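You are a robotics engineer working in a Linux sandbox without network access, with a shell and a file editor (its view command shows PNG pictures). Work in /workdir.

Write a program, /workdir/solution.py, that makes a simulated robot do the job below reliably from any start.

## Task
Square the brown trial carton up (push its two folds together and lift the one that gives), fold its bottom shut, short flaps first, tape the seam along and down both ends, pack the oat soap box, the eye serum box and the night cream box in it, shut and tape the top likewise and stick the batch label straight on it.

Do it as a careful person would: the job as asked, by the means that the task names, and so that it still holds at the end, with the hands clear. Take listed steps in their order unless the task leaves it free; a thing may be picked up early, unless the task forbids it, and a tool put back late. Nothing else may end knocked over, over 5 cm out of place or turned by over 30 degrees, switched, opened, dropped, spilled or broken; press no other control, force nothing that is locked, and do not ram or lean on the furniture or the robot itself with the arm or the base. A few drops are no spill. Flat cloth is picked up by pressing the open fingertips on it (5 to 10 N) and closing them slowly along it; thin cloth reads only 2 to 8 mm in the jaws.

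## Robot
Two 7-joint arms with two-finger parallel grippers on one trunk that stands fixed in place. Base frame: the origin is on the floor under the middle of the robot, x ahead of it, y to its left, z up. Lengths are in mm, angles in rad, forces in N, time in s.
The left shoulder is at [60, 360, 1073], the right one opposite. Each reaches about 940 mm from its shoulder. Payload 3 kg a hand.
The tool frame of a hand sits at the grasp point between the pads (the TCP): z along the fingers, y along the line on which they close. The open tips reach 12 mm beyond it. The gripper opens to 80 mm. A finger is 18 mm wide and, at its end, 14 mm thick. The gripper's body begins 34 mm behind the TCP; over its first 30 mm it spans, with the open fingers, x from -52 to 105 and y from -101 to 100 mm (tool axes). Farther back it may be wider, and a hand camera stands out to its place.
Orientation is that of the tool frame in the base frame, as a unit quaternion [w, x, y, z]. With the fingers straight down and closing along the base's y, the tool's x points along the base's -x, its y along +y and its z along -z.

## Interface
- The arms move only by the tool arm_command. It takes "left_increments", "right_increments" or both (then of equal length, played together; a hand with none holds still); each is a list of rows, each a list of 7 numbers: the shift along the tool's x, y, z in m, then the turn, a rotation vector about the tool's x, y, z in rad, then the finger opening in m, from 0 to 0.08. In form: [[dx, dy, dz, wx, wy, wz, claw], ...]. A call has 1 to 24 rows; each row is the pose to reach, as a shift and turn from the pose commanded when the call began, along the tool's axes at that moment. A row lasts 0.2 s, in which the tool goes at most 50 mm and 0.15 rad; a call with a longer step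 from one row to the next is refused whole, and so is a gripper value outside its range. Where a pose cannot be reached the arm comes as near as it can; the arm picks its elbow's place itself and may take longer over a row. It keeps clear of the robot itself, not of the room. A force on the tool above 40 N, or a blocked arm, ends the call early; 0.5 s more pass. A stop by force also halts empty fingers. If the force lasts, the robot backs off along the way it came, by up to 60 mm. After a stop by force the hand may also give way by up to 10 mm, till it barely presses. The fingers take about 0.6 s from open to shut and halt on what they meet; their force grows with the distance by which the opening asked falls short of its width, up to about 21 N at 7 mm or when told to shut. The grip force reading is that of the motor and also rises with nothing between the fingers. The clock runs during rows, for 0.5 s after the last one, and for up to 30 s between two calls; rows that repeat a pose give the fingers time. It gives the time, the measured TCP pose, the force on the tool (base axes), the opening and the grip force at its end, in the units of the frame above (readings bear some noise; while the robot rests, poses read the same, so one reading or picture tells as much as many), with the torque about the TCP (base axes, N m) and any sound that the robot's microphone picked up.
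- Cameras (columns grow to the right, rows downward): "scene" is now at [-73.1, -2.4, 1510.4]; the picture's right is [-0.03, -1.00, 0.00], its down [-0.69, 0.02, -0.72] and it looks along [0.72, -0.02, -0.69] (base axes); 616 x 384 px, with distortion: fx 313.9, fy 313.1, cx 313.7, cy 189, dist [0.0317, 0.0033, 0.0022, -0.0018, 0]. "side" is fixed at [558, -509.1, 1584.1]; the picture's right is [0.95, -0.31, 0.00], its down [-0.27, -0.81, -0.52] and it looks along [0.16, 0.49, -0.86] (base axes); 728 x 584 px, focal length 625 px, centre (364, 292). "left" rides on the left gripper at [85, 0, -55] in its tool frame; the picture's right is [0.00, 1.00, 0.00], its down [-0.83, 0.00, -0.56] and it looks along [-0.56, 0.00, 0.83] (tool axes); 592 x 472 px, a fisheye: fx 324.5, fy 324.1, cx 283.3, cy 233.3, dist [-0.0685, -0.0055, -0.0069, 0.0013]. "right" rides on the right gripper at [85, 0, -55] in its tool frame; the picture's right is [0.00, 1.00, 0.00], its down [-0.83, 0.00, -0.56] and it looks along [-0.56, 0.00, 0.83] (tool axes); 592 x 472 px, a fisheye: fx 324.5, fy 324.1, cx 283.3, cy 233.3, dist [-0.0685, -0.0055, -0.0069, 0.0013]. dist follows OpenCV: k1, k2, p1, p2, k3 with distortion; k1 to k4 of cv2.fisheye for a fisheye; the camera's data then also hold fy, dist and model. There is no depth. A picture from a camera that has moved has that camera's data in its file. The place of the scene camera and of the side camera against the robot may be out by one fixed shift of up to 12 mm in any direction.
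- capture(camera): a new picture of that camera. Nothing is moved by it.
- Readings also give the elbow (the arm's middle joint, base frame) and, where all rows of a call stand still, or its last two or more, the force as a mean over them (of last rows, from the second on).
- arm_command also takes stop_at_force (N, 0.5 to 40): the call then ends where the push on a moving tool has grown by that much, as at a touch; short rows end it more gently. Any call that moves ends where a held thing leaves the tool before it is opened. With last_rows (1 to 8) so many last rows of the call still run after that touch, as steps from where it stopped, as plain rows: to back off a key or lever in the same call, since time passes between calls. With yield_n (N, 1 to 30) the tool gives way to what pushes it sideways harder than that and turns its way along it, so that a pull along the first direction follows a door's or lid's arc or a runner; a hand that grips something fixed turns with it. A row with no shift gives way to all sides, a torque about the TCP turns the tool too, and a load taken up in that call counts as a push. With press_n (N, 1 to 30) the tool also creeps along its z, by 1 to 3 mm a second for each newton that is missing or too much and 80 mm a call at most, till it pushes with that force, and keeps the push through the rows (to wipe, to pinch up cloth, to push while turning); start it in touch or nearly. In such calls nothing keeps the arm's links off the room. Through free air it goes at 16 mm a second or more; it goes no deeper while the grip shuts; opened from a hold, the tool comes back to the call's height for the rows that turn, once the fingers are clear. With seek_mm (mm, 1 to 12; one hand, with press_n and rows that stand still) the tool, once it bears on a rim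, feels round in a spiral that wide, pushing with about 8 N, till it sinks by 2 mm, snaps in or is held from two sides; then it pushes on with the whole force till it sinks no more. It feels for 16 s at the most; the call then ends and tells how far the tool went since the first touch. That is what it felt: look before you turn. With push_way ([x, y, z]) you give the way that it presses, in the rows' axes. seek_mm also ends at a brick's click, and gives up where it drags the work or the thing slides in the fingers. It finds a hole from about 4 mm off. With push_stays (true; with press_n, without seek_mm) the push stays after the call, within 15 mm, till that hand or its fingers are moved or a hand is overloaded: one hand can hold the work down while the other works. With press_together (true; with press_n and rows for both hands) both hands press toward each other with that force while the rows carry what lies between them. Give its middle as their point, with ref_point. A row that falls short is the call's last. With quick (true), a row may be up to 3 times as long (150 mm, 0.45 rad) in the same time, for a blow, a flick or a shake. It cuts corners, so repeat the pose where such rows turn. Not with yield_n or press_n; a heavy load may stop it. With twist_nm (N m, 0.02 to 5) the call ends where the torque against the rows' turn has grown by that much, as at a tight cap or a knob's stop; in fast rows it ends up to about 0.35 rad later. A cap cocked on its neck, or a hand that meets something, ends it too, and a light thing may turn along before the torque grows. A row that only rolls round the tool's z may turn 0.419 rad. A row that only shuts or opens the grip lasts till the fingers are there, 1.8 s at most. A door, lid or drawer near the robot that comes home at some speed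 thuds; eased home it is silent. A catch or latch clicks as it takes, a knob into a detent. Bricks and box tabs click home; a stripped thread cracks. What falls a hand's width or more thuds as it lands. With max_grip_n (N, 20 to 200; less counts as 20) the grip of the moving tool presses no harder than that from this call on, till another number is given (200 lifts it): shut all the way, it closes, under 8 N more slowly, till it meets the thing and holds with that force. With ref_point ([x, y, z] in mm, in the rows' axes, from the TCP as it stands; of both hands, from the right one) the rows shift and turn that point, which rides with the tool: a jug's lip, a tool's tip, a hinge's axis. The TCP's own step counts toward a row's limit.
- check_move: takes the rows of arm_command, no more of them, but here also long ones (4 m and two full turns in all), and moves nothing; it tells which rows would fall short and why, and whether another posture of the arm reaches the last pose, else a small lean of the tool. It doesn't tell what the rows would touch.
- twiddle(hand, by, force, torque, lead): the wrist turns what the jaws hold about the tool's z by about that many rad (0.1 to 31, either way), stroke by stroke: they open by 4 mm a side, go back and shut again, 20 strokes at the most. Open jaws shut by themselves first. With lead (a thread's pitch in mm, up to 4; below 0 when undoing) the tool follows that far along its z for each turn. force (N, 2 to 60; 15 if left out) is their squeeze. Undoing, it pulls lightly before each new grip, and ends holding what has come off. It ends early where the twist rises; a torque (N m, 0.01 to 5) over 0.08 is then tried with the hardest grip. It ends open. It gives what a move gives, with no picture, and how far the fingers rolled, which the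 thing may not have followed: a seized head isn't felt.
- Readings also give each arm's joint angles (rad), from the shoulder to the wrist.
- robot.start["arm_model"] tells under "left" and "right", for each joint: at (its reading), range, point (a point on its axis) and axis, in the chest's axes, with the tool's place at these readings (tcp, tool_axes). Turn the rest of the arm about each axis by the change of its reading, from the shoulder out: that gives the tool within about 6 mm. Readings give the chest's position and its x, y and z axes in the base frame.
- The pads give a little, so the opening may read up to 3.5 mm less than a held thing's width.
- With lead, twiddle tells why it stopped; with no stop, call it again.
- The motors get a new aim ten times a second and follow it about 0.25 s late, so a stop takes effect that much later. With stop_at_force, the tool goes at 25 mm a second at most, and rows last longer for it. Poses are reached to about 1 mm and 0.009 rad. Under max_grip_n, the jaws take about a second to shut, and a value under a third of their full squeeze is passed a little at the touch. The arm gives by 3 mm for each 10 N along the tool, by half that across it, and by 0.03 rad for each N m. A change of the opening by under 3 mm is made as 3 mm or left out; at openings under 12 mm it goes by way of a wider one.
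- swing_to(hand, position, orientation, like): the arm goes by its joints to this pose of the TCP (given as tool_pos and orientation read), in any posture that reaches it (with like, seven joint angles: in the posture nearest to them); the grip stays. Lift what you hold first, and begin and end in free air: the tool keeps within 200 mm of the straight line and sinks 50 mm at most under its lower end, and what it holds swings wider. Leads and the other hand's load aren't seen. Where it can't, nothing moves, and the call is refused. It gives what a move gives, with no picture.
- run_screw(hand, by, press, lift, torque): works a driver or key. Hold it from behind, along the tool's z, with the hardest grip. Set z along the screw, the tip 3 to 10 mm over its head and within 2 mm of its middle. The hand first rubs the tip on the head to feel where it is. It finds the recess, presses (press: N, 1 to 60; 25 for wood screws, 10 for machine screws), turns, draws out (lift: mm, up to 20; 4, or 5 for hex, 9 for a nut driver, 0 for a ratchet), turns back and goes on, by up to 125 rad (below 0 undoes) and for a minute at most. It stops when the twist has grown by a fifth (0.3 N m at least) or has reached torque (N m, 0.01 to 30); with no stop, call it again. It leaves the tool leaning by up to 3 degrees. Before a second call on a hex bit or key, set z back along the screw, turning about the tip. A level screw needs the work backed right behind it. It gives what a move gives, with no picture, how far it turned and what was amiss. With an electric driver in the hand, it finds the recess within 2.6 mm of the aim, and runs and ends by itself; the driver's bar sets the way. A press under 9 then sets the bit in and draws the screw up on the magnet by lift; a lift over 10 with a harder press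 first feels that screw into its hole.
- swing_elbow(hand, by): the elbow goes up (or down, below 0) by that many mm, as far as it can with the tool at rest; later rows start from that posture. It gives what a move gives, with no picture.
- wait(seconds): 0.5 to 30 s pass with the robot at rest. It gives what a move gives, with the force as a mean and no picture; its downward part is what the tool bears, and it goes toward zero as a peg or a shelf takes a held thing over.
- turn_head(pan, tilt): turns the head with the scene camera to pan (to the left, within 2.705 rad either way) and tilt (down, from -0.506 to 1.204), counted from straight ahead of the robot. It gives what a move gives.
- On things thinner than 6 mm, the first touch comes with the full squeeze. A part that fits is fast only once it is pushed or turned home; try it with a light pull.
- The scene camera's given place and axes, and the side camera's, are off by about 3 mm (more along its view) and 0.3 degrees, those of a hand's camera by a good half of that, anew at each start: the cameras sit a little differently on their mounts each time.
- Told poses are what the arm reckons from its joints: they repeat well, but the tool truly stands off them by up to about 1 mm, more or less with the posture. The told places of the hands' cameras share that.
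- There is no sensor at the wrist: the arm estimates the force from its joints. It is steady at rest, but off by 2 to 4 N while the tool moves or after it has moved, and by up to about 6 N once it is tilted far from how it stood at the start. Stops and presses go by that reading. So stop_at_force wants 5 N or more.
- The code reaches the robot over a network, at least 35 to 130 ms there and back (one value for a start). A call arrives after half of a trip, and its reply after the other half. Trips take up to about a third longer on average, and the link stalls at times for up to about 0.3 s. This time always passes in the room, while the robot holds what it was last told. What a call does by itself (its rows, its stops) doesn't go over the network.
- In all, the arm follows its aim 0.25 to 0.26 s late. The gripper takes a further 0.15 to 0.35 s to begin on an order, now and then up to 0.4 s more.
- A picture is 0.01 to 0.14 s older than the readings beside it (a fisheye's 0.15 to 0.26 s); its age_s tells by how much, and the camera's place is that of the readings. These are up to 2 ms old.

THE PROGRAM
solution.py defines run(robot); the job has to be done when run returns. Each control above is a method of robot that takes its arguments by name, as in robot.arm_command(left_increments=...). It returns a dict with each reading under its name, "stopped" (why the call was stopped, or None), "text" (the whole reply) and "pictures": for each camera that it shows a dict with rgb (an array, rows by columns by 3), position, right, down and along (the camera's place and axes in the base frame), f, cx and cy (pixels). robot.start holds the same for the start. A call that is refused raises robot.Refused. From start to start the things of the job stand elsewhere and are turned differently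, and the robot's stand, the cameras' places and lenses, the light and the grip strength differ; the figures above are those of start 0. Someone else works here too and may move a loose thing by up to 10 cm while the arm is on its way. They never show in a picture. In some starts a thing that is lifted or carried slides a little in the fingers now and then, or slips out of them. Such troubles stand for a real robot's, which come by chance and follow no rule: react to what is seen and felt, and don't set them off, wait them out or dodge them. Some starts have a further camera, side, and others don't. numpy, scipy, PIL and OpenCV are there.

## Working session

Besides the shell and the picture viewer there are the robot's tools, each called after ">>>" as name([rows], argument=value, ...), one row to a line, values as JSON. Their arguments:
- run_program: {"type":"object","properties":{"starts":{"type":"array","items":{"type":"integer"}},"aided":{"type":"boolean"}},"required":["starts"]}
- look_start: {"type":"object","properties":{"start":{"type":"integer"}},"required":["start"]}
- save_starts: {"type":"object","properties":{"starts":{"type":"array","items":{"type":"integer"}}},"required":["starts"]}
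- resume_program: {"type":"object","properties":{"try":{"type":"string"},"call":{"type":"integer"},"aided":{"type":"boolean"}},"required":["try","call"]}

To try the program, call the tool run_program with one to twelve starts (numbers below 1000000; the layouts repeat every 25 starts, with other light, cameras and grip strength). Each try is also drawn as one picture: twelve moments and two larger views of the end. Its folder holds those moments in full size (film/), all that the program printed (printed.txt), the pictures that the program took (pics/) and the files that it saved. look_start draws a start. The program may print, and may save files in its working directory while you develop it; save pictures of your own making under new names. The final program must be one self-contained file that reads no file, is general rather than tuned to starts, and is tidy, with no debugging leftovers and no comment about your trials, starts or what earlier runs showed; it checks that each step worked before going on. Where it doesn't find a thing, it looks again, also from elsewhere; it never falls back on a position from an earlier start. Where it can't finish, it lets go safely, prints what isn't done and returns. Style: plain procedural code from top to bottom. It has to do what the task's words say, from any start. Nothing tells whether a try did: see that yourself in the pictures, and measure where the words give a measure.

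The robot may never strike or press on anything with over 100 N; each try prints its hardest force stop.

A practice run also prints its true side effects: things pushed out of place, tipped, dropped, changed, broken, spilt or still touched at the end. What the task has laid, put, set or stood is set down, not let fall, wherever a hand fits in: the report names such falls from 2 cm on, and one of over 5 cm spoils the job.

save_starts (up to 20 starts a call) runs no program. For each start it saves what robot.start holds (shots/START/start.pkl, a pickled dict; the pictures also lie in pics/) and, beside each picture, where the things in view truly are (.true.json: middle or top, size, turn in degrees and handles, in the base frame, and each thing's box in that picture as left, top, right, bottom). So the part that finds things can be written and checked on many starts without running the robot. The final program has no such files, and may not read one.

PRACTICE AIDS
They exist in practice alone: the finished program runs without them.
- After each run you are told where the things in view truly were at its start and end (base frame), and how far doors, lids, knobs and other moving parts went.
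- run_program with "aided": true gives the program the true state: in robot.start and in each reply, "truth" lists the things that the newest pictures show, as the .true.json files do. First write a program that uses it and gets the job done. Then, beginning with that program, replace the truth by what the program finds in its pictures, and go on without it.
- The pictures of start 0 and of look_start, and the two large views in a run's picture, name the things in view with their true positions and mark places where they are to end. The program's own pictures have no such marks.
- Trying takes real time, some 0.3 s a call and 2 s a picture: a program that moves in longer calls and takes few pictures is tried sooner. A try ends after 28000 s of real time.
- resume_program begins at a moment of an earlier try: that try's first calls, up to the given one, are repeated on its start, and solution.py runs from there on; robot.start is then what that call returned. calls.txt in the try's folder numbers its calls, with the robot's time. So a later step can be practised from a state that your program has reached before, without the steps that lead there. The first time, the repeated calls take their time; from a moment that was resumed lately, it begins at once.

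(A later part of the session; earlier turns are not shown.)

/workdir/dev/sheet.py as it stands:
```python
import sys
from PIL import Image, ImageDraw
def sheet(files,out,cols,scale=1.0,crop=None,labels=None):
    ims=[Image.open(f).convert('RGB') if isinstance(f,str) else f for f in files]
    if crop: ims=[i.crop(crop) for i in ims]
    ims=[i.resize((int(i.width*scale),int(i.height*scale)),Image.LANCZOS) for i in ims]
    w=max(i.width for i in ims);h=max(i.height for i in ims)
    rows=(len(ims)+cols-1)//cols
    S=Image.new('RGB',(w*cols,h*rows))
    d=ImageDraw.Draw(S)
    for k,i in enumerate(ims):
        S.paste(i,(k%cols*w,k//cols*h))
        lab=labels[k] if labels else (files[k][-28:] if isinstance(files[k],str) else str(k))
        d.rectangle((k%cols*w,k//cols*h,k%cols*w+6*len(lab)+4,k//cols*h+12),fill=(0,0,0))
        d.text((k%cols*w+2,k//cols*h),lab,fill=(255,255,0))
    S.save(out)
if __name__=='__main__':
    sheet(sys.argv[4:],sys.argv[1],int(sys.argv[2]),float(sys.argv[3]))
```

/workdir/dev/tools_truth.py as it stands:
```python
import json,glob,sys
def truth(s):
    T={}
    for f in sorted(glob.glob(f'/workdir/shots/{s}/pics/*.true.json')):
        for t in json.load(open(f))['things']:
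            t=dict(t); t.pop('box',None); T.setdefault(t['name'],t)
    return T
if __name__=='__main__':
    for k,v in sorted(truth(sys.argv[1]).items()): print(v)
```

```bash
cd /workdir/src; cat c_boxes.py d_erect.py
```

```text
# ---------------------------------------------------------------- the three boxes

def survey():
    """Finds the table's edges and, roughly, the boxes."""
    rest(*HANDS)
    S["last"] = S["robot"].turn_head(pan=0.0, tilt=0.8)
    picture = snapshot("scene")
    S["front"], S["edge"] = table_edges(picture)
    need(480 < S["front"] < 680 and S["edge"] < -250, "the table's edges were not found")
    print("   table", S["front"], S["edge"])  #DEV
    for name, (_, size) in BOXES.items():
        near = spot_box(picture, name)
        if near is not None:
            S["boxes"][name] = level(near, TABLE), 0.0, size


def note_box(picture, name, near):
    box = locate_box(picture, name, near)
    if box is not None:
        S["boxes"][name] = box
    print("    box", name, box and (box[0][:2], round(box[1]), box[2][1]), "true", true(name))  #DEV
    return box


def find_box(name):
    """Looks for a box where it was last, then where the head sees it, then all over the table's right part."""
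    sweep = [vec(x, S["edge"] + y, TABLE) for y in (120, 300, 480) for x in (660, 820)]
    for near in [S["boxes"].get(name, [None])[0], "head", *sweep]:
        if isinstance(near, str):
            rest("right")
            near = spot_box(snapshot("scene"), name)
        if near is not None and note_box(look_down("right", near, S["clear"]), name, near):
            return S["boxes"][name]
    raise RuntimeError(f"the {name} was not found")


def other_boxes(name):
    carton = [(*S["carton"], (LENGTH, WIDTH + 100, 178))] if "carton" in S else []
    return [box for other, box in S["boxes"].items() if other != name] + carton


def opening_for(box):
    return min(80.0, box[2][1] + 24)


def clearance(name, pose):
    """The room that the open right hand has at a pose, to the table and to the other boxes."""
    points = hand_points(pose, opening_for(S["boxes"][name]))
    return min(room(points, other_boxes(name)), 2 * (points[:, 2].min() - TABLE))


def grasps(name):
    """Ways to take a box across its width, the handiest first, as (pose, the same pose with the pads upright)."""
    p, yaw, size = S["boxes"][name]
    found = []
    for way, tilt, aside, off in itertools.product(yaw + np.arange(0, 360, 90 if size[0] == size[1] else 180),
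                                                   range(-40, 31, 10), range(-18, 19, 6), (0, -0.25, 0.25)):
        at = p + UP * (size[2] - 9 + 0.1 * abs(tilt)) + heading(way) * off * size[0]
        pose = at, turned(heading(way), aside) @ facing(way, tilt)
        if can_take("right", pose) and can_take("right", drawn_back(pose, 110)):
            spare = clearance(name, pose)
            cost = abs(tilt) / 4 + abs(aside) + 24 * abs(off) + abs(roll_of("right", pose)[0]) / 30
            found += [(cost + 3 * max(0, 12 - spare), pose, (at, facing(way, tilt)))] * int(spare > 2)
    return [(pose, upright) for _, pose, upright in sorted(found, key=lambda entry: entry[0])]


def holds_box(name):
    return abs(gap("right") - S["boxes"][name][2][1] + 1.5) < 4.5


def take_box(name, choose):
    """Picks a box up with the grasp that choose() names. Returns what choose() planned, or None if it failed."""
    box = S["boxes"][name]
    for _ in range(3):
        plan = choose(name)
        if plan is None:
            return None
        travel("right", drawn_back(plan[0], 110), S["clear"], claw=opening_for(box))
        before, box = box, note_box(snapshot("right"), name, box[0])
        if box is None:
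            return None
        if np.linalg.norm(box[0] - before[0]) < 15 and abs(wrap(box[1] - before[1], 90)) < 10:
            break
    plan = choose(name)
    if plan is None:
        return None
    travel("right", drawn_back(plan[0], 60), 0, step=20)
    if not feel("right", plan[0][0], 7):
        attempt({"right": [plan[0]]}, claw=box[2][1] - 7)
        if holds_box(name) and not attempt({"right": [(plan[0][0] + 48 * UP, plan[0][1])]}, step=12):
            if holds_box(name):
                S["held"]["right"] = name, plan[0]
                return plan
    release_box(name)
    return None


def release_box(name):
    S["held"]["right"] = None
    move("right", claw=opening_for(S["boxes"][name]))
    move("right", drawn_back(S["aim"]["right"], 110)[0], step=25)


def parking(name):
    """A grasp for a box and the pose that sets it down in a row along the table's right edge."""
    p, yaw, size = S["boxes"][name]
    body = lattice(-size[0] / 2, size[0] / 2, -size[1] / 2, size[1] / 2, 0, size[2])
    places = [vec(x, S["edge"] + 62, TABLE) for x in np.arange(S["front"] + 65, 930, 10)]
    places = sorted((place for place in places if room(body + place, other_boxes(name)) > 18),
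                    key=lambda place: abs(place[0] - S["front"] - PARKED[name]))
    for pose, (at, upright) in grasps(name):
        way = azimuth(upright[:, 0])
        for place in places:
            for turn in (turned(UP, 180 - way), turned(UP, -way)):
                put = place + turn @ (at - p), turn @ upright
                if can_take("right", put) and clearance(name, put) > 8:
                    return pose, put, place
    return None


def park_box(name):
    """Moves a box to the row along the table's right edge. Tells whether it lies there."""
    plan = take_box(name, parking)
    if plan:
        _, put, place = plan
        print("    park", name, plan[0][0], "lean", plan[0][1][:, 2] * 57, "->", place)  #DEV
        if not attempt({"right": route("right", (put[0] + 15 * UP, put[1]), put[0][2] + 48)}, step=25):
            attempt({"right": [(put[0] - 2 * UP, put[1])]}, step=5, stop_at_force=6)
            S["boxes"][name] = place, 0.0, S["boxes"][name][2]
        release_box(name)
    p, yaw, size = note_box(snapshot("right"), name, S["boxes"][name][0]) or find_box(name)
    return abs(p[1] - S["edge"] - 62) < 15 and abs(wrap(yaw, 90 if size[0] == size[1] else 180)) < 15


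def park_boxes():
    """Sets the boxes aside, so that the carton has room."""
    for name in BOXES:
        find_box(name)
    waiting = sorted(BOXES, key=lambda name: S["boxes"][name][0][1])
    for _ in range(12):
        name = waiting.pop(0)
        if not park_box(name):
            waiting.append(name)
        if not waiting:
            return rest("right")
    raise RuntimeError("the boxes could not be set aside")


# ---------------------------------------------------------------- squaring the carton

def find_flat(near=None):
    """Looks for the flat carton with the left hand: where it is expected, where the head sees it, elsewhere."""
    for near in [near, "head", *[vec(700, y, TABLE) for y in (250, 50)]]:
        if isinstance(near, str):
            rest("left")
            near = (locate_flat(snapshot("scene")) or [None])[0]
        flat = None if near is None else locate_flat(look_down("left", near + vec(-40, 60, 0), 1060))
        if flat:
            print("    flat", flat); said()  #DEV
            return flat
    raise RuntimeError("the flat carton was not found")


def fetch_carton():
    """Drags the flat carton to where both hands reach its folds."""
    goal = vec(max(700, S["front"] + 134), max(S["edge"] + 338, -120), TABLE)
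    middle, yaw = find_flat()
    for k in range(5):
        if abs(middle[0] - goal[0]) < 8 + k and abs(middle[1] - goal[1]) < 14 + k and abs(yaw - 90) < 4 + k:
            S["flat"] = middle, yaw
            return
        spot = middle + 83 * heading(yaw)
        travel("left", (level(spot, TABLE + 110), facing(yaw + 90, 8)), 900, claw=80)
        if feel("left", level(spot, TABLE + 17)) and measured("left")[0][2] < TABLE + 35:
            follow({"left": [S["aim"]["left"]] * 4}, press_n=8)
            end = level(goal + 83 * Y + 0.04 * (goal - middle), S["aim"]["left"][0][2])
            move("left", end, facing(180 + np.clip(90 - yaw, -4, 4), 8),
                 step=max(6, np.linalg.norm(goal - middle) / 22), press_n=8)
            middle = goal
        shift("left", 60 * UP, step=20)
        middle, yaw = find_flat(middle)
    raise RuntimeError("the flat carton could not be drawn into place")


def squeeze(way, inward, up, newtons, step):
    """Moves the right hand while it pushes along a way."""
    p, r = S["aim"]["right"]
    follow({"right": [(p + inward * way + up * UP, r)] * (1 if up else 8)}, step=step, press_n=newtons,
           push_way=[float(v) for v in r.T @ way])


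def on_right_wall(angle):
    """The pose in which the right fingertips bear the right wall at an angle."""
    corner, yaw, _ = S["tube"]
    r, out = facing(yaw + 180, max(0.0, angle - 90) / 2), -heading(yaw)
    wall = out * cos(angle) + UP * sin(angle)
    return corner + LENGTH * out + WIDTH * wall - 14 * (UP if angle < 90 else wall) - r @ vec(-9, 0, TIP), r


def on_left_fold(angle):
    """The pose in which the left fingertips back the left fold and the hand leans clear of the rising wall."""
    corner, yaw, _ = S["tube"]
    tilt = np.clip(angle - 38, 0, 25)
    r, high = facing(yaw, tilt), 18 * sin(tilt) + 1.5
    return corner + high * (UP - heading(yaw) * cos(angle) / sin(angle)) - r @ vec(-9, 0, TIP), r


def pop_open():
    """Pushes the two folds together and lifts the right one, which gives."""
    middle, yaw = S["flat"]
    way = heading(yaw)

    def apart():
        return (measured("left")[0] - measured("right")[0]) @ way
    outside = [(level(middle + (FLAT / 2 + 24) * heading(side), TABLE + 40), facing(side)) for side in (yaw, yaw + 180)]
    travel_both([(p + 60 * UP, r) for p, r in outside], 900, claw=44)
    both([outside], step=15)
    for hand, (p, _) in zip(HANDS, outside):
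        need(feel(hand, level(p, TABLE + 5), 5) and measured(hand)[0][2] < TABLE + 17, "no room beside the carton")
    show("table")  #DEV
    (left, r), (right, s) = S["aim"]["left"], S["aim"]["right"]
    both([((left - 21 * way + 0.5 * UP, r), (right + 15 * way + 2.5 * UP, s))], step=4)
    show("in")  #DEV
    for newtons in (14, 28):
        squeeze(way, 0, 0, newtons, 2)
    show("pressed"); peek()  #DEV
    need(abs(apart() - FLAT - 18) < 12, "the folds are not between the hands")
    for stage in ((0, 26, 28, 2), (4, 26, 28, 2), (8, 21, 12, 3), (8, 21, 12, 3)):
        squeeze(way, *stage)
        show("lift"); peek()  #DEV
    need(apart() < FLAT - 4, "the carton did not open")
    S["tube"] = middle + ((measured("left")[0] - middle) @ way - 11) * way, yaw, 25.0
    both([(on_left_fold(angle), on_right_wall(angle)) for angle in range(44, 67, 4)], step=8)
    pause(4)
    show("held"); peek()  #DEV
    follow({"right": [on_right_wall(angle) for angle in range(60, 15, -5)]}, step=12)
    show("let"); peek()  #DEV
    shift("right", -15 * way)
    shift("left", 25 * way + 10 * UP, step=10)
    print("    tube", S["tube"]); peek()  #DEV


def bend_square():
    """Holds the carton by its lowest flap and bends the walls past upright, so that they spring back square."""
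    corner, yaw, angle = S["tube"]
    near, r = heading(yaw + 90), facing(yaw + 90, 56)
    hold = by_tip(corner + (WALL / 2 + FLAP - 14) * near - 110 * heading(yaw) + 22 * UP, r)[0]
    travel("left", (hold + 50 * near + 30 * UP, r), 920, claw=0)
    follow({"left": [(hold + 25 * near, r), (hold, r)]}, step=10)
    need(feel("left", hold - 22 * UP), "the lowest flap was not met")
    shift("left", -9 * UP, step=3)
    show("flap", "left"); peek()  #DEV
    follow({"right": [on_right_wall(a) for a in np.arange(angle - 5, 126, 5)]}, step=8)
    show("125"); peek()  #DEV
    idle = force("right")
    for most in range(128, 146, 2):
        follow({"right": [on_right_wall(most)]}, step=4)
        show(f"{most}", "right")  #DEV
        if np.linalg.norm(force("right") - idle) > 7:
            break
    peek()  #DEV
    pause(10)
    follow({"right": [on_right_wall(a) for a in np.arange(most, 74, -5)]}, step=15)
    S["tube"] = corner, yaw, 90.0
    peek("let")  #DEV
    follow({"left": [(hold, r), (hold + 50 * near + 10 * UP, r)]}, step=10)
    shift("right", 80 * UP - 30 * heading(yaw))
    peek("free")  #DEV


def tube_shows():
    """Looks into the opened carton from in front, and notes its place and the angle of its end walls."""
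    corner, yaw, angle = S["tube"]
    middle = corner - (LENGTH + WIDTH * cos(angle)) / 2 * heading(yaw)
    rest("left")
    for eye in (level(middle - 330 * X, 1050), level(middle - 340 * X, 1120)):
        found = fit_carton(look_from("right", eye, 180, 22), lying_tube, (*middle[:2], yaw, angle))
        if found is not None:
            middle, yaw, angle = vec(*found[:2], TABLE), *found[2:]
            S["tube"] = middle + (LENGTH + WIDTH * cos(angle) + 2) / 2 * heading(yaw), yaw, angle
            S["carton"] = middle, yaw
            return True
    return False


def square_carton():
    if not ("tube" in S and tube_shows() and S["tube"][2] > 15):
        fetch_carton()
        pop_open()
    bend_square()
    need(tube_shows() and abs(S["tube"][2] - 90) < 6, "the carton does not stay square")


# ---------------------------------------------------------------- turning and placing the carton

def clasping(pinch, yaw, roll, half):
    """The poses in which the open fingertips of the two hands are on the end walls."""
    axis = heading(yaw)
    down = turned(axis, roll) @ -UP
    slant = 14 * min(1.0, 1.42 * cos(roll))
    return [by_tip(pinch + side * axis * (half + 9 * sin(slant)),
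                   axes(down * sin(slant) - side * axis * cos(slant), -down)) for side in (1, -1)]


def span():
    """Half the distance between the fingertips of the two hands."""
    left, right = [p + TIP * r[:, 2] for p, r in map(measured, HANDS)]
    return np.linalg.norm(left - right) / 2


def tumble(middle, yaw, offset, roll, goal):
    """Takes the carton by its end walls and gives it a quarter turn, its top going away from the robot.

    middle and goal are the middle of its walls before and after; the hands take it at an offset from there.
    """
    pinch, end = middle + turned(UP, yaw - 90) @ offset, goal + turned(Y, 90) @ offset
    travel_both(clasping(pinch + 50 * UP, yaw, roll, 150), 1060, claw=50)
    both([clasping(pinch, yaw, roll, 135)], step=15)
    both([clasping(pinch, yaw, roll, 109.5)], step=5)
    half = span() - 9 * abs(S["aim"]["left"][1][:, 2] @ turned(heading(yaw), roll) @ UP)
    show(f"clasp {half:.1f}")  #DEV
    need(111 < half < 116, "the carton is not between the hands")
    half -= 3.6
    both([clasping(pinch + 20 * UP, yaw, roll, half)], step=8)
    both([clasping(pinch + (end - pinch) * t + UP * (20 + 55 * sin(180 * t)), yaw + (90 - yaw) * t, roll + 90 * t, half)
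          for t in np.linspace(0.1, 1, 10)], step=12, turn=0.08)
    show("turned"); peek()  #DEV
    both([clasping(end, 90, roll + 90, half)], step=5)
    show("down")  #DEV
    both([clasping(end, 90, roll + 90, 135)], step=8)
    both([clasping(end + 60 * UP, 90, roll + 90, 150), clasping(level(end, 1060), 90, 0, 200)])


def carton_shows(corners, *more):
    """Looks down on the carton with the right hand, and notes its place if it has the shape of corners()."""
    middle, yaw = S["carton"]
    for eye in (level(middle, 1300), level(middle - 60 * Y, 1330)):
        found = fit_carton(look_from("right", eye), lambda x, y, yaw: corners(x, y, yaw, *more), (*middle[:2], yaw))
        if found is not None:
            S["carton"] = vec(*found[:2], TABLE), found[2]
            return True
    return False


def find_carton(hinge, long=0.0, short=0.0):
    need(carton_shows(standing_carton, hinge, long, short), "the carton does not stand as it should")


def quarter_turn(before, after, height, offset, roll, goal):
    """Turns the carton from the shape before to the shape after.

    The hands set it down more exactly than the camera sees it, so the difference corrects later pictures.
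    """
    for _ in range(3):
        try:
            tumble(level(S["carton"][0], height), S["carton"][1], offset, roll, goal)
            S["carton"] = level(goal, TABLE), 90.0
        except RuntimeError:
            stand_back()
        rest("left")
        if carton_shows(*after):
            error = S["carton"][0] - level(goal, TABLE)
            if np.linalg.norm(error) < 7:
                S["camera error"] = S["camera error"] + error / 2 @ S["aim"]["right"][1]
                S["carton"] = S["carton"][0] - error / 2, S["carton"][1]
            return
        need(carton_shows(*before), "the carton has fallen out of the hands")
    raise RuntimeError("the carton could not be turned")


def turn_bottom_up():
    goal = vec(705, S["carton"][0][1], BOTTOM_UP - 52)
    quarter_turn((lying_tube, 90), (standing_carton, BOTTOM_UP), TABLE + 78.5, vec(-20, 0, 40), -35, goal)


def turn_upright():
    place = open_place(360, 360)
    quarter_turn((standing_carton, BOTTOM_UP, 90, 90), (lying_carton,), BOTTOM_UP - 51.5, vec(-40, 0, 10), -35,
                 level(place, TABLE + 78.5))
    quarter_turn((lying_carton,), (standing_carton, UPRIGHT), TABLE + 78.5, vec(-25, 0, 40), -65,
                 level(place, UPRIGHT - 51.5))


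def work_place():
    return vec(np.clip(S["front"] + 100, 655, 697), 55, TABLE)


def open_place(least=380, most=520):
    """Where the carton has room for a hand at each end, between the parked boxes and the label feeder."""
    return vec(705, S["edge"] + np.clip(-S["edge"], least + 15, most + 15), TABLE)


def slide_by_flap(goal, yaw, top):
    """Takes the carton by its upright near flap and slides it to a place and azimuth."""
    def on_flap(middle, way, z):
        return level(middle + heading(way + 90) * WIDTH / 2, z), facing(way + 180)
    middle, way = S["carton"]
    travel("right", on_flap(middle, way, top + 30), top + 80, claw=44)
    need(not feel("right", on_flap(middle, way, top - 7)[0]), "the flap was not where it seemed")
    move("right", claw=0)
    show("flap", "right")  #DEV
    need(gap("right") > 0.7, "the flap was missed")
    follow({"right": [on_flap(middle + (goal - middle) * t, way + (yaw - way) * t, top - 6.5)
                      for t in np.linspace(0.1, 1, 10)]}, step=10, turn=0.06)
    move("right", claw=44)
    shift("right", 50 * UP, step=20)
    S["carton"] = goal, yaw


# ---------------------------------------------------------------- the flaps

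def bring_to_work(hinge):
    """Slides the open carton to where both hands reach all its flaps, with the seam slantwise."""
    for _ in range(4):
        find_carton(hinge)
        middle, yaw = S["carton"]
        if np.linalg.norm(middle - work_place()) < 9 and abs(yaw - 36) < 3:
            return
        slide_by_flap(work_place(), 36.0, hinge + FLAP)
    raise RuntimeError("the carton could not be slid into place")


def facing_tips(turn, out, z, carton=None):
    """Poses with the two hands' fingertips opposite each other, out from the carton's middle.

    With turn 0 they are on the line of the seam, with turn 90 across it. The wrists lean apart where the hands
    are close, and together where the far one would be out of reach.
    """
    middle, yaw = carton or S["carton"]
    tilt = np.interp(out, (46, 58, 87, 132, 152), (12, 10, 3, -4, -12))
    return [by_tip(level(middle + heading(way) * out, z), facing(way, tilt)) for way in (yaw + turn, yaw + turn + 180)]


def slide_shut_carton(hinge):
    """Takes the shut carton between the fingers of both hands and slides it to the open, with the seam along y."""
    find_carton(hinge, 90, 90)
    (middle, way), goal, yaw, top = S["carton"], open_place(), 90.0, hinge + 1
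    rest(*HANDS, posture=ELBOW_OUT)
    travel_both(facing_tips(0, END + 24, top + 40), top + 100, claw=70)
    both([facing_tips(0, END + 24, top - 26)], step=12)
    both([facing_tips(0, END + 7, top - 26)], step=5)
    show("vice"); peek()  #DEV
    both([facing_tips(0, END + 7, top - 26, (middle + (goal - middle) * t, way + (yaw - way) * t))
          for t in np.linspace(0.1, 1, 10)], step=10, turn=0.06)
    S["carton"] = goal, yaw
    show("slid"); peek()  #DEV
    both([facing_tips(0, END + 24, top - 26), facing_tips(0, END + 24, top + 70)], step=15)
    rest(*HANDS)
    find_carton(hinge, 90, 90)
    need(np.linalg.norm(S["carton"][0] - goal) < 20 and abs(S["carton"][1] - yaw) < 5, "the carton did not slide along")


def spread_long_flaps(hinge):
    rest(*HANDS, posture=ELBOW_OUT)
    travel_both(facing_tips(90, 100, hinge + 110), hinge + 140, claw=0)
    both([facing_tips(90, 58, hinge + 100), facing_tips(90, 58, hinge + 55)], step=15)
    both([facing_tips(90, 66 + 55 * sin(bend), hinge + 2 + 55 * cos(bend)) for bend in range(0, 81, 10)], step=10)
    pause(2)
    both([facing_tips(90, 110, hinge + 110)])
    peek("spread")  #DEV
    rest(*HANDS)
    find_carton(hinge, SPREAD)


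def fold_short_flaps(hinge):
    """Bends the short flaps far into the carton, so that they spring back level."""
    low = hinge - 4
    rest(*HANDS, posture=ELBOW_OUT)
    travel_both(facing_tips(0, 132, hinge + 100), hinge + 140, claw=0)
    both([facing_tips(0, 130, low + 50)], step=15)
    both([facing_tips(0, 121 - 50 * sin(bend), low + 2 + 50 * cos(bend)) for bend in range(0, 91, 10)], step=10)
    both([facing_tips(0, out, low - deep) for out, deep in ((64, 15), (68, 32), (89, 32))], step=8)
    pause(4)
    show("deep"); peek()  #DEV
    both([facing_tips(0, 64, low - 25), facing_tips(0, 64, low + 40), facing_tips(0, 70, hinge + 100)], step=15)
    peek("shorts")  #DEV


def fold_long_flaps(hinge):
    both([facing_tips(45, 130, hinge + 100), facing_tips(90, 150, hinge + 90)])
    both([facing_tips(90, 152, hinge + 32)], step=15)
    both([facing_tips(90, 100, hinge + 45), facing_tips(90, 58, hinge + 42)], step=10)
    both([facing_tips(90, 48, hinge + 25), facing_tips(90, 46, hinge + 1)], step=8)
    pause(3)
    show("long"); peek()  #DEV
    both([facing_tips(90, 50, hinge + 70), facing_tips(90, 100, hinge + 130)])
    peek("longs")  #DEV
    rest(*HANDS)
```

```bash
cd /workdir/src; cat e_tape.py f_pack.py g_label.py z_run.py
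```

```text
# ---------------------------------------------------------------- the tape gun

def find_left(what, locate, near):
    """Looks for the gun or the label with the left hand: where it is expected, where the head sees it, elsewhere."""
    for near in [near, "head", *[vec(x, S["edge"] + y, TABLE) for y in (1020, 880) for x in (720, 620)]]:
        if isinstance(near, str):
            rest("left")
            near = (locate(snapshot("scene")) or [None])[0]
        found = None if near is None else locate(look_down("left", near, 980))
        if found:
            return found
    raise RuntimeError(f"the {what} was not found")


def find_label():
    S["label"] = find_left("batch label", locate_label, S.get("label", [None])[0])
    p, yaw = S["label"]
    S["feeder"] = level(p + 14 * heading(yaw), TABLE), yaw, (144, 118, FEEDER_TOP - TABLE)
    return p, yaw


def find_gun():
    S["gun"] = find_left("tape gun", locate_gun, S.get("gun", [None])[0])
    return S["gun"]


def on_handle(gun, z):
    return level(gun[0], z), facing(gun[1] + 180)


def holds_gun():
    return 17 < gap("left") < 27


def drag_gun(goal):
    """Nips the top of the gun's handle, with the hand above the feeder, and draws the gun over the table."""
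    travel("left", on_handle(S["gun"], TABLE + 90), 930, claw=38)
    if not feel("left", on_handle(S["gun"], TABLE + 48)[0]):
        move("left", claw=0)
        show("nip", "left")  #DEV
        if holds_gun() and not attempt({"left": [on_handle(goal, TABLE + 48)]}, step=6, turn=0.04):
            S["gun"] = goal
    move("left", claw=38)
    shift("left", 50 * UP, step=20)


def free_place(gun):
    """The nearest place of the gun in which the hand gets down round its handle, clear of the feeder."""
    for _, back, out in sorted((np.hypot(back, out), back, out) for back in range(0, 71, 10) for out in range(0, 111, 10)):
        place = gun[0] - back * heading(gun[1]) + out * heading(gun[1] + 90), gun[1]
        if (room(hand_points(on_handle(place, TABLE + TIP), 40), [S["feeder"]]) > 14
                and in_reach("left", on_handle((place[0] + 15 * unit(place[0] - shoulder("left")), place[1]), TABLE + TIP))):
            return place
    raise RuntimeError("there is no room for the hand round the tape gun's handle")


def gun_ready():
    """The way from above the table to where the gun waits, upright and clear of the carton."""
    return [(vec(650, 430, 1100), facing(190)), (vec(620, 340, 1150), axes(-Y, UP + 0.5 * X))]


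def take_gun():
    """Takes the gun deep in the left hand, with the palm on its handle."""
    find_label()
    for _ in range(6):
        gun = find_gun()
        S.setdefault("gun home", gun)
        grasp = on_handle(gun, TABLE + TIP)
        if room(hand_points(grasp, 40), [S["feeder"]]) < 6 or not in_reach("left", grasp):
            drag_gun(free_place(gun))
            continue
        travel("left", on_handle(gun, TABLE + 90), 930, claw=40)
        feel("left", grasp[0] - 1.5 * UP)
        show("deep", "left")  #DEV
        if measured("left")[0][2] < grasp[0][2] + 4.5:
            move("left", claw=0)
            if holds_gun() and not attempt({"left": [on_handle(gun, TABLE + 40)]}, step=6) and holds_gun():
                show("gun up", "left")  #DEV
                S["held"]["left"] = "gun"
                return follow({"left": [on_handle(gun, 900), *gun_ready()]}, turn=0.1)
        move("left", claw=40)
        move("left", *on_handle(gun, TABLE + 100), step=20)
    raise RuntimeError("the tape gun could not be picked up")


def lay_gun_down():
    follow({"left": [*gun_ready()[::-1], on_handle(S["gun"], 900), on_handle(S["gun"], TABLE + 100)]}, turn=0.1)
    follow({"left": [on_handle(S["gun"], TABLE + 35)]}, step=12)
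    attempt({"left": [on_handle(S["gun"], TABLE + TIP + 1)]}, step=4)
    move("left", claw=40)
    S["held"]["left"] = None
    shift("left", 90 * UP, step=20)


def return_gun():
    """Draws the gun back to where it lay at first."""
    home = S["gun home"]
    for _ in range(4):
        p, yaw = find_gun()
        if np.linalg.norm(p - home[0]) < 20 and abs(wrap(yaw - home[1])) < 8:
            return
        drag_gun((home[0] + 6 * heading(home[1] + 90), home[1]))
    raise RuntimeError("the tape gun is not back in its place")


# ---------------------------------------------------------------- taping

def on_carton(along, across, z):
    """A point given along and across the seam, from the carton's middle."""
    middle, yaw = S["carton"]
    return level(middle + along * heading(yaw) + across * heading(yaw + 90), z)


def rolling(along, z, lean, twist=0.0, across=0.0):
    """The pose that has the axle of the gun's roller over the seam and the gun leaning ahead by an angle.

    The hand leans by twist more than the gun, which so is pried round in the jaws and pressed against a wall.
    """
    ahead = heading(S["carton"][1])
    r = axes(np.cross(ahead, UP), ahead * sin(lean) + UP * cos(lean))
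    return on_carton(along, across, z) - r @ ROLLER, r @ turned(UP, -SAG * sin(lean) - twist)


def astride(z):
    """The pose that has the open right fingertips on both long flaps, at the near end of the seam."""
    return by_tip(on_carton(-78, 0, z), facing(S["carton"][1] + 180, 8))


def at_the_side(z):
    """The pose that has the right fingertips near the hinge of the right flap, with the hand clear of the gun."""
    return by_tip(on_carton(0, -57, z), facing(S["carton"][1] - 100, 45))


def roll(*stops, step=5):
    """Takes the roller through stops, each (along, z, lean). Returns how often the tape was heard to unwind."""
    S["sounds"] = []
    follow({"left": [rolling(*stop) for stop in stops]}, step=step, turn=0.1)
    roller()  #DEV
    need(15 < gap("left") < 36, "the tape gun left the hand")
    return S["sounds"].count("rip")


def set_roller(stops):
    """Presses the roller on harder, stop by stop, till the tape takes. Returns that stop's number."""
    for k, stop in enumerate(stops):
        if roll(stop, step=4):
            return k
    raise RuntimeError("the tape does not take")


def roll_to_far_end(top, low, leg):
    """Rolls on at the height low, then down the far wall, where the blade cuts. Tells whether the tape took there."""
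    roll((END - 8, low, 48), step=7)
    roll((END + 20, low, 50), (END + 20, top - 10, 52), (END + 1, top - 15, 55))
    stuck = roll((END + 1, top - leg, 55), step=4) > 0
    peek()  #DEV
    roll((END + 2, top - leg, 35), step=4)
    roll((END + 30, top - leg + 10, 35), (END + 30, top + 60, 35), step=12)
    return stuck


def tack_flaps(top):
    """Holds the long flaps down and tapes the far half of the seam, so that they stay shut by themselves.

    Returns the height at which the roller presses on the seam.
    """
    travel("right", astride(top + 90), top + 150, claw=70)
    follow({"right": [astride(top + 60), astride(top - 7)]}, step=8)
    show("hold", "right"); peek()  #DEV
    follow({"left": [rolling(40, top + 110, 45, across=120), rolling(25, top + 50, 45)]}, turn=0.1)
    roll((25, top + 18, 45), step=10)
    low = top + 6 - 3 * set_roller([(25 + 2 * k, top + 8 - 3 * k, 45) for k in range(6)])
    roll_to_far_end(top, low, 45)
    follow({"right": [astride(top + 50)]}, step=15)
    peek("tacked")  #DEV
    return low


def tape_seam(top, low):
    """Runs one strip up the near wall, along the seam and down the far wall. Tells whether it took all the way."""
    travel("right", at_the_side(top + 50), top + 70, claw=0)
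    follow({"right": [at_the_side(top - 1)]}, step=8)
    show("side", "right"); peek()  #DEV
    roll((0, top + 60, 10), (-END - 35, top + 50, 0), step=40)
    roll((-END - 25, top - 48, 0), step=15)
    near = -END + 4 * set_roller([(-END - 4 + 4 * k, top - 48, 0) for k in range(5)])
    stuck = roll((near, top - 10, 0), step=4) > 0
    roll((near - 6, top + 2, 5), (near - 6, top + 17, 15), (-END + 16, top + 16, 25))
    stuck &= roll((-END + 16, low, 30), (0, low, 42)) > 1
    peek()  #DEV
    stuck &= roll_to_far_end(top, low, 52)
    follow({"right": [at_the_side(top + 50)]}, step=15)
    return stuck


def tape_shut(hinge):
    top = hinge + 1.5
    take_gun()
    find_carton(hinge, FOLDED, 90)
    low = tack_flaps(top)
    need(tape_seam(top, low) or tape_seam(top, low), "the tape does not take all the way")
    lay_gun_down()
    rest(*HANDS)


# ---------------------------------------------------------------- packing

def stowing(name):
    """A grasp with which the hand can follow a box down into the carton, or None."""
    p, yaw, size = S["boxes"][name]
    _, out, reach, tilt, _ = STOWED[name]
    for way in sorted(wrap(yaw + np.arange(0, 360, 90 if size[0] == size[1] else 180)), key=abs):
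        pose = p + UP * (size[2] + 1) - heading(way) * (out - reach), facing(way, tilt)
        if can_take("right", pose) and can_take("right", drawn_back(pose, 110)) and clearance(name, pose) > 2:
            return (pose,)
    return None


def stow(name):
    """Carries the box in the right hand into the carton and sets it down."""
    side, _, reach, tilt, floor = STOWED[name]
    size = S["boxes"][name][2]
    p, r = on_carton(0, side * reach, floor + size[2] + 1), facing(S["carton"][1] + side * 90, tilt)
    travel("right", (level(p, 975), r), 975, step=30)
    move("right", p + 30 * UP, step=14)
    show("over", "right")  #DEV
    feel("right", p)
    show("set", "right")  #DEV
    need(measured("right")[0][2] < p[2] + 14, f"the {name} does not go down into the carton")
    move("right", claw=size[1] + 16)
    S["held"]["right"] = None
    del S["boxes"][name]
    move("right", level(p, 975), step=20)


def pack(name):
    for _ in range(4):
        find_carton(UPRIGHT, SPREAD)
        if take_box(name, stowing):
            return stow(name)
        find_box(name)
        if stowing(name) is None:
            park_box(name)
    raise RuntimeError(f"the {name} could not be picked up")


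# ---------------------------------------------------------------- the label

def pointing(p, way, pitch):
    """The pose that has the fingers one above the other, pointing toward an azimuth and down by pitch."""
    return p, axes(heading(way) * cos(pitch) - UP * sin(pitch), heading(way - 90))


def take_label():
    """Pinches the label's free end and peels it off the feeder."""
    p, yaw = find_label()
    p, yaw = locate_label(look_from("left", level(p, 1050))) or (p, yaw)

    def at(back, up):
        return pointing(p - (53 + back) * heading(yaw) + up * UP, yaw, 35)
    travel("left", at(40, 60), 930, claw=24)
    follow({"left": [at(25, 10)]}, step=15)
    follow({"left": [at(10, 6), at(0, 1)]}, step=4)
    show("label", "left"); peek("", "left")  #DEV
    move("left", *at(0, 7), claw=0)
    show("shut", "left")  #DEV
    follow({"left": [at(2, 14), at(6, 24), at(11, 48), at(16, 78)]}, step=4)
    follow({"left": [at(16, 150)]}, step=12)
    show("up", "left"); peek(); print(true("batch label"))  #DEV


def dab(along, across, top, tilt=0.0):
    """Presses the right fingertips on the top of the carton."""
    p, r = by_tip(on_carton(along, across, top + 9 * sin(tilt)), facing(S["carton"][1] + 180, tilt))
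    move("right", p + 12 * UP, r, step=20)
    feel("right", p - 8 * UP, 7)
    show("dab", "right")  #DEV


def stick_label(top):
    """Rolls the label down on the far long flap, from its hanging end on, and presses it on."""
    def at(lift, up=0.0):
        return pointing(on_carton(-33 + 76 * cos(lift), LABEL_OUT, top + 24 + 76 * sin(lift) + up), S["carton"][1] + 180, 45)
    travel("left", at(53, 30), 975, step=25, turn=0.08)
    pause(1.5)
    peek(); print(true("batch label"))  #DEV
    follow({"left": [at(lift) for lift in range(53, -1, -4)] + [at(0)]}, step=4)
    show("laid", "left"); peek(); print(true("batch label"))  #DEV
    travel("right", by_tip(on_carton(-75, LABEL_OUT, top + 40), facing(S["carton"][1] + 180, 25)), 930, claw=36)
    dab(-38, LABEL_OUT, top, 25)
    peek(); print(true("batch label"))  #DEV
    move("left", claw=12)
    follow({"left": [drawn_back(S["aim"]["left"], 35)]}, step=4)
    show("off", "left"); peek(); print(true("batch label"))  #DEV
    follow({"left": [drawn_back(S["aim"]["left"], 100)]})
    rest("left")
    peek(); print(true("batch label"))  #DEV
    for along in (0, 22, 46):
        shift("right", 20 * UP)
        dab(along, LABEL_OUT, top)
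    shift("right", 60 * UP)
    peek(); print(true("batch label"))  #DEV


# ---------------------------------------------------------------- the job

def begin(robot):
    S.update(robot=robot, last=robot.start, chest=vec(*robot.start["chest position"]), sounds=[], boxes={}, clear=940.0)
    S.update({"camera error": np.zeros(3), "held": dict.fromkeys(HANDS)})
    S["aim"] = {hand: measured(hand) for hand in HANDS}
    S["claw"] = {hand: gap(hand) for hand in HANDS}


def stand_back():
    """Lets go of the carton, puts back what the hands carry and takes them out of the way."""
    for hand in HANDS:
        p, r = S["aim"][hand]
        if not S["held"][hand]:
            attempt({hand: [(p, r)]}, claw=max(S["claw"][hand], 16))
        p = p - 25 * r[:, 2] * (r[2, 2] > -0.5 and not S["held"][hand])
        attempt({hand: [(p, r), (level(p, max(p[2] + 70, 1010)), r)]}, step=15)
    if S["held"]["left"] == "gun":
        lay_gun_down()
    if S["held"]["right"]:
        name, (p, r) = S["held"]["right"]
        travel("right", (p + 40 * UP, r), 975, step=25)
        feel("right", p)
        release_box(name)
    rest(*HANDS)


def persist(step, *values):
    """Does a step; where it fails, the hands stand back and it is begun again, three times in all."""
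    for tries_left in (2, 1, 0):
        try:
            return step(*values)
        except (RuntimeError, S["robot"].Refused) as trouble:
            print("    TROUBLE", step.__name__, trouble)  #DEV
            if not tries_left or STRICT:
                raise
            stand_back()


def steps():
    def flaps(end, hinge):
        return [(f"fold the {end}'s short flaps", fold_short_flaps, hinge),
                (f"fold the {end}'s long flaps", fold_long_flaps, hinge),
                (f"tape the {end}", tape_shut, hinge),
                ("slide the carton clear", slide_shut_carton, hinge)]

    def opened(hinge):
        return [("bring the carton within reach", bring_to_work, hinge), ("spread its long flaps", spread_long_flaps, hinge)]
    return [("find the table", survey), ("set the boxes aside", park_boxes), ("square the carton", square_carton),
            ("turn it bottom up", turn_bottom_up), *opened(BOTTOM_UP), *flaps("bottom", BOTTOM_UP),
            ("turn it upright", turn_upright), *opened(UPRIGHT), *[(f"pack the {name}", pack, name) for name in STOWED],
            *flaps("top", UPRIGHT), ("take the label", take_label), ("stick the label on", stick_label, UPRIGHT + 1.5),
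            ("put the tape gun back", return_gun), ("take the hands clear", rest, *HANDS)]


def run(robot):
    begin(robot)
    go_on(0)


def go_on(first, last=99):
    for k, (what, step, *values) in list(enumerate(steps()))[first:last]:
        mark(f"s{k}"); print(f"STEP {k} {what} @{D['n']} t={S['last']['time_s']:.0f}")  #DEV
        persist(step, *values)
STRICT = True  #DEV
```

```bash
cd /workdir/src; cat mk.py overlay.py trace.txt ../lg; cat arms.py off.py
```

```text
#!/usr/bin/env python3
"""mk.py final | mk.py dev [CODE] [RUN MARK[#k]] ; env PEEK=0 turns dev pictures off"""
import sys, glob, pickle, base64, re, os, py_compile
parts = sorted(glob.glob('/workdir/src/[a-z]_*.py'))
text = "".join(open(p).read() for p in parts)
if sys.argv[1] == 'final':
    text = "".join(l for l in text.splitlines(True) if not l.rstrip().endswith('#DEV'))
else:
    code = sys.argv[2] if len(sys.argv) > 2 else ""
    saved = None
    if len(sys.argv) > 3:
        folder = glob.glob(f'/workdir/runs/{sys.argv[3]}*')[0]
        side, marks, _ = pickle.load(open(glob.glob(folder + '/**/state.pkl', recursive=True)[0], 'rb'))
        name, _, k = sys.argv[4].partition('#')
        m = [m for m in marks if m[0] == name][int(k or 0)]
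        saved = base64.b64encode(pickle.dumps((m[1], side, m[2]))).decode()
        print("resume", os.path.basename(folder), "call", m[1])
    trace = open('/workdir/src/trace.txt').read().split()
    text += f"\nSAVED = {saved!r}\nCODE = {code!r}\nTRACE = {trace!r}\nPEEK = {os.environ.get('PEEK', '1') == '1'}\n" + open('/workdir/src/overlay.py').read()
open('/workdir/solution.py', 'w').write(text)
py_compile.compile('/workdir/solution.py', doraise=True)


# ================= DEV OVERLAY =================
import pickle, base64, copy, zlib, traceback, time as _time, sys as _sys
np.set_printoptions(precision=1, suppress=True, linewidth=200)
D = {"n": 0, "marks": [], "T": {}, "depth": 0}
class Proxy:
    def __init__(self, robot): self._r = robot; self.start = robot.start; self.Refused = robot.Refused
    def __getattr__(self, name):
        f = getattr(self._r, name)
        def call(**k):
            r = f(**k)
            D["n"] += 1
            if name == "capture":
                T = r.get("truth") or []
                if isinstance(T, dict): T = T["things"]
                D["new"] = {t["name"].replace("brown trial carton", "").strip() or "C": t for t in T}
                D["T"].update(D["new"])
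                D.setdefault("truths", []).append((D["n"], k["camera"], D["new"]))
            else:
                open("joints.txt", "a").write(f"{D['n']} {name} " + " | ".join(f"{np.array(r[h + '_tool_pos'])} {np.round(np.degrees(r[h + '_joint angles'])).astype(int)} {np.round(r[h + '_elbow']).astype(int)}" for h in HANDS) + "\n")
                for l in r["text"].split("\n"):
                    if l.startswith("heard") and "rip" not in l: print("   **", D["n"], l[:100])
                if r.get("stopped") and "changed by as much" not in r["stopped"]: print("   !!", D["n"], r["stopped"][:150])
                if "out of reach" in r["text"]: print("   !!", D["n"], [l[:200] for l in r["text"].split("\n") if "out of reach" in l])
            return r
        return call
def mark(name):
    D["marks"].append((name, D["n"], zlib.compress(pickle.dumps({k: v for k, v in S.items() if k not in ("robot", "last")}))))
def traced(name):
    f = globals()[name]
    def g(*a, **k):
        mark(name); print("  " * D["depth"] + f"> {name} @{D['n']} t={S['last']['time_s']:.0f}")
        D["depth"] += 1
        try: return f(*a, **k)
        finally: D["depth"] -= 1
    globals()[name] = g
def show(tag="", hands=HANDS):
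    for h in ([hands] if isinstance(hands, str) else hands):
        p, R = measured(h)
        print(f"    [{tag}] @{D['n']} {h[0]} {p} e{p - S['aim'][h][0]} F{force(h)} g{gap(h)}")
def roller():
    m, yaw = S["carton"]; A = turned(UP, yaw)
    f = lambda pose: (pose[0] + pose[1] @ ROLLER - level(m, 0)) @ A
    p, R = measured('left'); rot = Rotation.from_matrix(S['aim']['left'][1].T @ R).as_rotvec()[2] / 0.03
    print(f"    roller @{D['n']} {f(measured('left'))} e {f(measured('left')) - f(S['aim']['left'])} F {(force('left') @ A)[[0, 2]]} M {vec(*S['last']['left_moment']) @ R[:, 2]:.2f} T {rot:.2f} g{gap('left')} R {(force('right') @ A)[[0, 2]]} {' '.join(S['sounds'])}")
def gun():
    S["robot"].capture(camera="scene")
    t = D["new"].get("blue tape gun"); p, R = measured("left")
    print("        gun in hand", t and (vec(*t["centre"]) - p) @ R, t and [(vec(*h.get("centre", h.get("middle", h))) - p) @ R if isinstance(h, dict) else h for h in t.get("handles", [])])
def peek(tag="", *cams):
    if not PEEK: return
    for cam in cams or (("side",) if D.get("side") else ("scene",)):
        if cam != "side" or D.get("side"): S["robot"].capture(camera=cam)
    said(tag)
def said(tag=""):
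    d = D.get("new", {})
    short = lambda n: "".join(w[0] for w in n.split()[:2])
    text = " ".join(f"{short(n)}={t['now']:.0f}" for n, t in sorted(d.items()) if "now" in t)
    for a, b in (("left wall", "right wall"),):
        if a in d and b in d:
            p, q = np.array(d[a]["centre"]), np.array(d[b]["centre"]); text += f" | mid {(p + q) / 2} az {azimuth(p - q):.1f}"
    text += "".join(f" | {n} {t.get('centre', t.get('top'))} y{t['yaw']:.0f} t{t.get('tilt')}" for n, t in d.items() if n in ("C", "inside"))
    if d: print(f"    T {tag} @{D['n']}", text)
def true(name):
    t = D.get("new", {}).get(name)
    return t and (t.get("centre"), t.get("yaw"), t.get("tilt"))
for _n in TRACE: 
    if _n in globals(): traced(_n)
_run = run
def run(robot):
    t0 = _time.time()
    out = _sys.stdout; _sys.stdout = open("log.txt", "w", buffering=1)
    robot = Proxy(robot)
    D["side"] = "side" in robot.start.get("pictures", {})
    try:
        if SAVED:
            D["n"], D["side"], blob = pickle.loads(base64.b64decode(SAVED))
            S.update(pickle.loads(zlib.decompress(blob))); S.update(robot=robot, last=robot.start)
            if "left_tool_pos" not in S["last"]: pause(0.5)
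        elif CODE: begin(robot)
        if CODE: exec(CODE, globals())
        else: _run(robot)
    except Exception:
        print("DEV EXC", D["n"], "".join(traceback.format_exc().splitlines(True)[-7:]))
    finally:
        mark("end")
        pickle.dump((D["side"], D["marks"], D.get("truths")), open("state.pkl", "wb"))
        print(f"END @{D['n']} t={S['last'].get('time_s')} real={_time.time() - t0:.0f}")
        _sys.stdout.close(); _sys.stdout = out
        print("".join(l[:200] for l in open("log.txt").readlines()[-2:]))
fetch_carton pop_open bend_square tumble slide_by_flap take_gun tack_flaps tape_seam lay_gun_down take_box stow
#!/bin/bash
d=$(ls -d /workdir/runs/${1:-[0-9]}* | tail -1); sed 's/| C \[[^|]*//; s/ [blfr]t=-\?[01]\b//g' $d/log.txt
exec(open('/workdir/src/off.py').read())
exec(open('/workdir/dev/kin.py').read())
S['model']=pickle.load(open('/workdir/shots/0/start.pkl','rb'))['arm_model']
def spheres(hand,q):
    p,r,pts,ways=forward(hand,q)
    W=pts[5]; f=unit(W-pts[3]); inward=ways[5]*(-1 if hand=='left' else 1); z=r[:,2]; F=p-207*z
    return [('plate',W+85*inward,50),('fore',W-120*f+75*inward,42),('fore2',W-250*f,60),('W',W,55),('F',F,55),('top',F-45*z,48),('fl',F+75*z,46),('elbow',pts[3],75)]
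def arm_gap(ql,qr):
    return min((round(np.linalg.norm(a[1]-b[1])-a[2]-b[2]),a[0],b[0]) for a in spheres('left',ql) for b in spheres('right',qr))
def track(hand,q,poses):
    """follows poses with least joint motion; returns the joint path or the index that fails"""
    out=[]; at=forward(hand,q)[:2]
    for k,goal in enumerate(poses):
        n=int(max(1,np.linalg.norm(goal[0]-at[0])/25,Rotation.from_matrix(at[1].T@goal[1]).magnitude()/0.1))
        for i in range(n):
            q2=inverse(hand,*blend(at,goal,(i+1)/n),q)
            if q2 is None: return out+[None]
            q=q2
        at=goal; out.append(q)
    return out
def swivel(hand,q,deg):
    p,r,pts,ways=forward(hand,q)
    def ang(q):
        pts=forward(hand,q)[2]; ax=unit(pts[5]-pts[0]); e=pts[3]-pts[0]; e-=ax*(e@ax); up=unit(UP-ax*ax[2]); out=np.cross(up,ax)*(1 if hand=='left' else -1)
        return np.degrees(np.arctan2(e@out,e@up))
    if deg is None: return ang(q)
    q=np.array(q,float)
    for _ in range(400):
        if abs(ang(q)-deg)<0.7: break
        h,_,pts,ways=forward(hand,q); J=np.vstack([np.cross(ways,h-pts).T/300,ways.T]); n=np.linalg.svd(J)[2][-1]*0.02
        c=[inverse(hand,p,r,q+s*n) for s in (1,-1)]; c=[x for x in c if x is not None]
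        if not c: break
        q=min(c,key=lambda x:abs(ang(x)-deg))
    return q
deg=lambda q: None if q is None else np.round(np.degrees(q)).astype(int)
REST={h:(vec(520,430 if h=='left' else -430,1080),facing(180)) for h in HANDS}
def rest_q(hand,sw): return swivel(hand,inverse(hand,*REST[hand],np.radians([-8,-14,0,133,0,61,-9])),sw)
def go(hand,q,pose,height):
    S['aim']={hand:forward(hand,q)[:2]}
    return track(hand,q,route(hand,pose,height))[-1]

from scipy.spatial import cKDTree
GUN=np.vstack([lattice(-23,106,-11,11,-34,0),lattice(-190,-20,-35,20,8,13),lattice(-200,-176,-45,-20,-45,10)]+[vec(-84+55*cos(a),25.5+55*sin(a),z)[None] for a in range(0,360,15) for z in (-41,-15,8)])
def clouds(hand,q,opening,gun=False):
    p,r=forward(hand,q)[:2]; pts=hand_points((p,r),opening)
    return np.vstack([pts,p+GUN@r.T]) if gun else pts
def full_gap(ql,qr,ol=22,orr=80,gun=True):
    a,b=clouds('left',ql,ol,gun),clouds('right',qr,orr)
    d=cKDTree(a).query(b)[0].min()
    e=min((np.linalg.norm(a-c,axis=1).min()-r,n) for n,c,r in spheres('right',qr)); f=min((np.linalg.norm(b-c,axis=1).min()-r,n) for n,c,r in spheres('left',ql))
    return round(d),(round(e[0]),e[1]),(round(f[0]),f[1]),arm_gap(ql,qr)
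HOME={h:inverse(h,*REST[h],ELBOW_OUT) for h in HANDS}
import json,glob,pickle,sys,time
for f in sorted(glob.glob('/workdir/src/[a-z]_*.py')): exec(''.join(l for l in open(f) if not l.rstrip().endswith('#DEV')))
sys.path.insert(0,'/workdir/dev')
from PIL import Image, ImageDraw
from sheet import sheet
from tools_truth import truth
np.set_printoptions(precision=1, suppress=True, linewidth=200)
S['chest']=vec(0,0,1073)
def load(path):
    path=path.replace('.png','')
    p=json.load(open(path+'.json'))
    for k in ('position','right','down','along','dist'):
        if k in p: p[k]=np.array(p[k],float)
    p['rgb']=np.array(Image.open(path+'.png').convert('RGB'))
    return with_grey(p)
def pics(run,cam=''):
    return [x for x in sorted(glob.glob(f'/workdir/runs/{run}*/pics/*{cam}.png'),key=lambda x:int(x.split('/')[-1].split('_')[0])) if '/000_' not in x]
def drawn(picture,view,masks=(),k=1):
    rgb=colours_at(picture,view['points'])[0].copy(); rgb[~view['seen']]//=2
    rgb=cv2.resize(rgb,None,fx=k,fy=k)
    for m,c in zip(masks,((0,255,0),(255,0,255),(0,255,255))):
        cv2.drawContours(rgb,cv2.findContours((cv2.resize(m.astype(np.float32),None,fx=k,fy=k)>0.5).astype(np.uint8),cv2.RETR_LIST,cv2.CHAIN_APPROX_NONE)[0],-1,c,1)
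    return Image.fromarray(rgb)
def tile(ims,cols,out='/tmp/a.png'):
    w,h=max(i.width for i in ims),max(i.height for i in ims)
    im=Image.new('RGB',(w*cols,h*((len(ims)+cols-1)//cols)))
    for i,a in enumerate(ims): im.paste(a,(w*(i%cols),h*(i//cols)))
    im.save(out)
def shots(run,cam):
    """(picture, truth) of a run's own captures with one camera, for runs from scratch"""
    T=[(n,d) for n,c,d in pickle.load(open(glob.glob(f'/workdir/runs/{run}*/state.pkl')[0],'rb'))[2] if c==cam]
    P=pics(run,cam); assert len(P)==len(T),(len(P),len(T))
    for f,(n,d) in zip(P,T): yield n,load(f),d
```

```bash
cd /workdir; ls runs | tail -12; ls runs/063*; ./lg 063 | cut -c1-200 | tail -60
```

```text
054_start20
055_start20
056_start20
057_start0
057_start7
058_start0
058_start7
059_start0
060_start0
061_start0
062_start0
063_start0
calls.txt
film
film.png
joints.txt
log.txt
pics
printed.txt
solution.py
state.pkl
        gun in hand [-51.7  12.7 -16.5] [[853.0, 214.0, 1181.0]]
{'name': 'blue tape gun', 'centre': [804.0, 174.0, 1110.0], 'size': [307.0, 125.0, 58.0], 'yaw': -141.0, 'tilt': 91, 'foot_top_z': [947.0, 1274.0], 'handles': [[853.0, 214.0, 1181.0]]}
    roller @245 [ 57.4   0.7 970.6] e [ 0.3  0.7 -0.5] F [ 2.8 -1.9] M 0.06 T 0.08 g23.2 R [-5.8 18.2] 
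        gun in hand [-51.4  13.4 -17.4] [[815.0, 184.0, 1160.0]]
    roller @247 [ 56.8  -0.6 930.2] e [-0.3 -0.6  1.1] F [ 2.7 -1.9] M 0.01 T -0.11 g23.2 R [-6.4 18. ] 
    roller @248 [ 55.4   0.1 920.8] e [-3.7  0.1  5.7] F [2.8 4.4] M -0.83 T -0.81 g21.9 R [-5.2 17.6] rip
    roller @249 [100.1   0.9 918.9] e [-2.   0.9  3.5] F [1.5 2.8] M -0.73 T -0.47 g22.0 R [-6.1 18.4] rip
    roller @250 [123.1   0.3 900.1] e [0.  0.3 0.1] F [ 4.3 -2.2] M 0.21 T 0.02 g22.0 R [-5.5 18. ] 
    roller @251 [116.5   1.9 909.3] e [ 2.4  1.9 -0.9] F [ 5.6 -1.7] M 0.52 T 0.39 g22.8 R [-6.1 18.4] 
    roller @252 [109.    0.8 919. ] e [ 3.1  0.8 -1.9] F [ 5.6 -2. ] M 0.48 T 0.53 g24.1 R [-6.  18.1] rip
    roller @253 [101.7   2.  930.4] e [ 3.3  2.  -1.8] F [ 6. -3.] M 0.62 T 0.57 g25.6 R [-6.2 18.6] 
    roller @254 [ 95.5   1.2 941.9] e [ 3.7  1.2 -2.2] F [ 6.2 -1.6] M 0.70 T 0.64 g27.2 R [-6.1 18.1] 
    roller @255 [ 86.8   0.5 955.6] e [ 0.8  0.5 -0.7] F [ 2.5 -3.5] M 0.33 T 0.30 g29.8 R [-7.6 19.1] rip
   !! 256 ['left hand out of reach, approached as far as the arm can: row 1 (row 1: joint 7 at its end (1 is at the shoulder); short by 0.0 mm and 0.07 rad)']
DEV EXC 256     ~~~~~~^^^^^^^^^^^^^^^^^^^^^^^^^^^^^^^^^^^^^^^^^^^^^^^^^^^^^^^^^^^^^^^^^^^
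  File "solution.py", line 215, in follow
    need(why is None, f"a move was stopped ({why})")
    ~~~~^^^^^^^^^^^^^^^^^^^^^^^^^^^^^^^^^^^^^^^^^^^^
  File "solution.py", line 160, in need
    raise RuntimeError(trouble)
RuntimeError: a move was stopped (out of reach)

END @256 t=520.5 real=34
```

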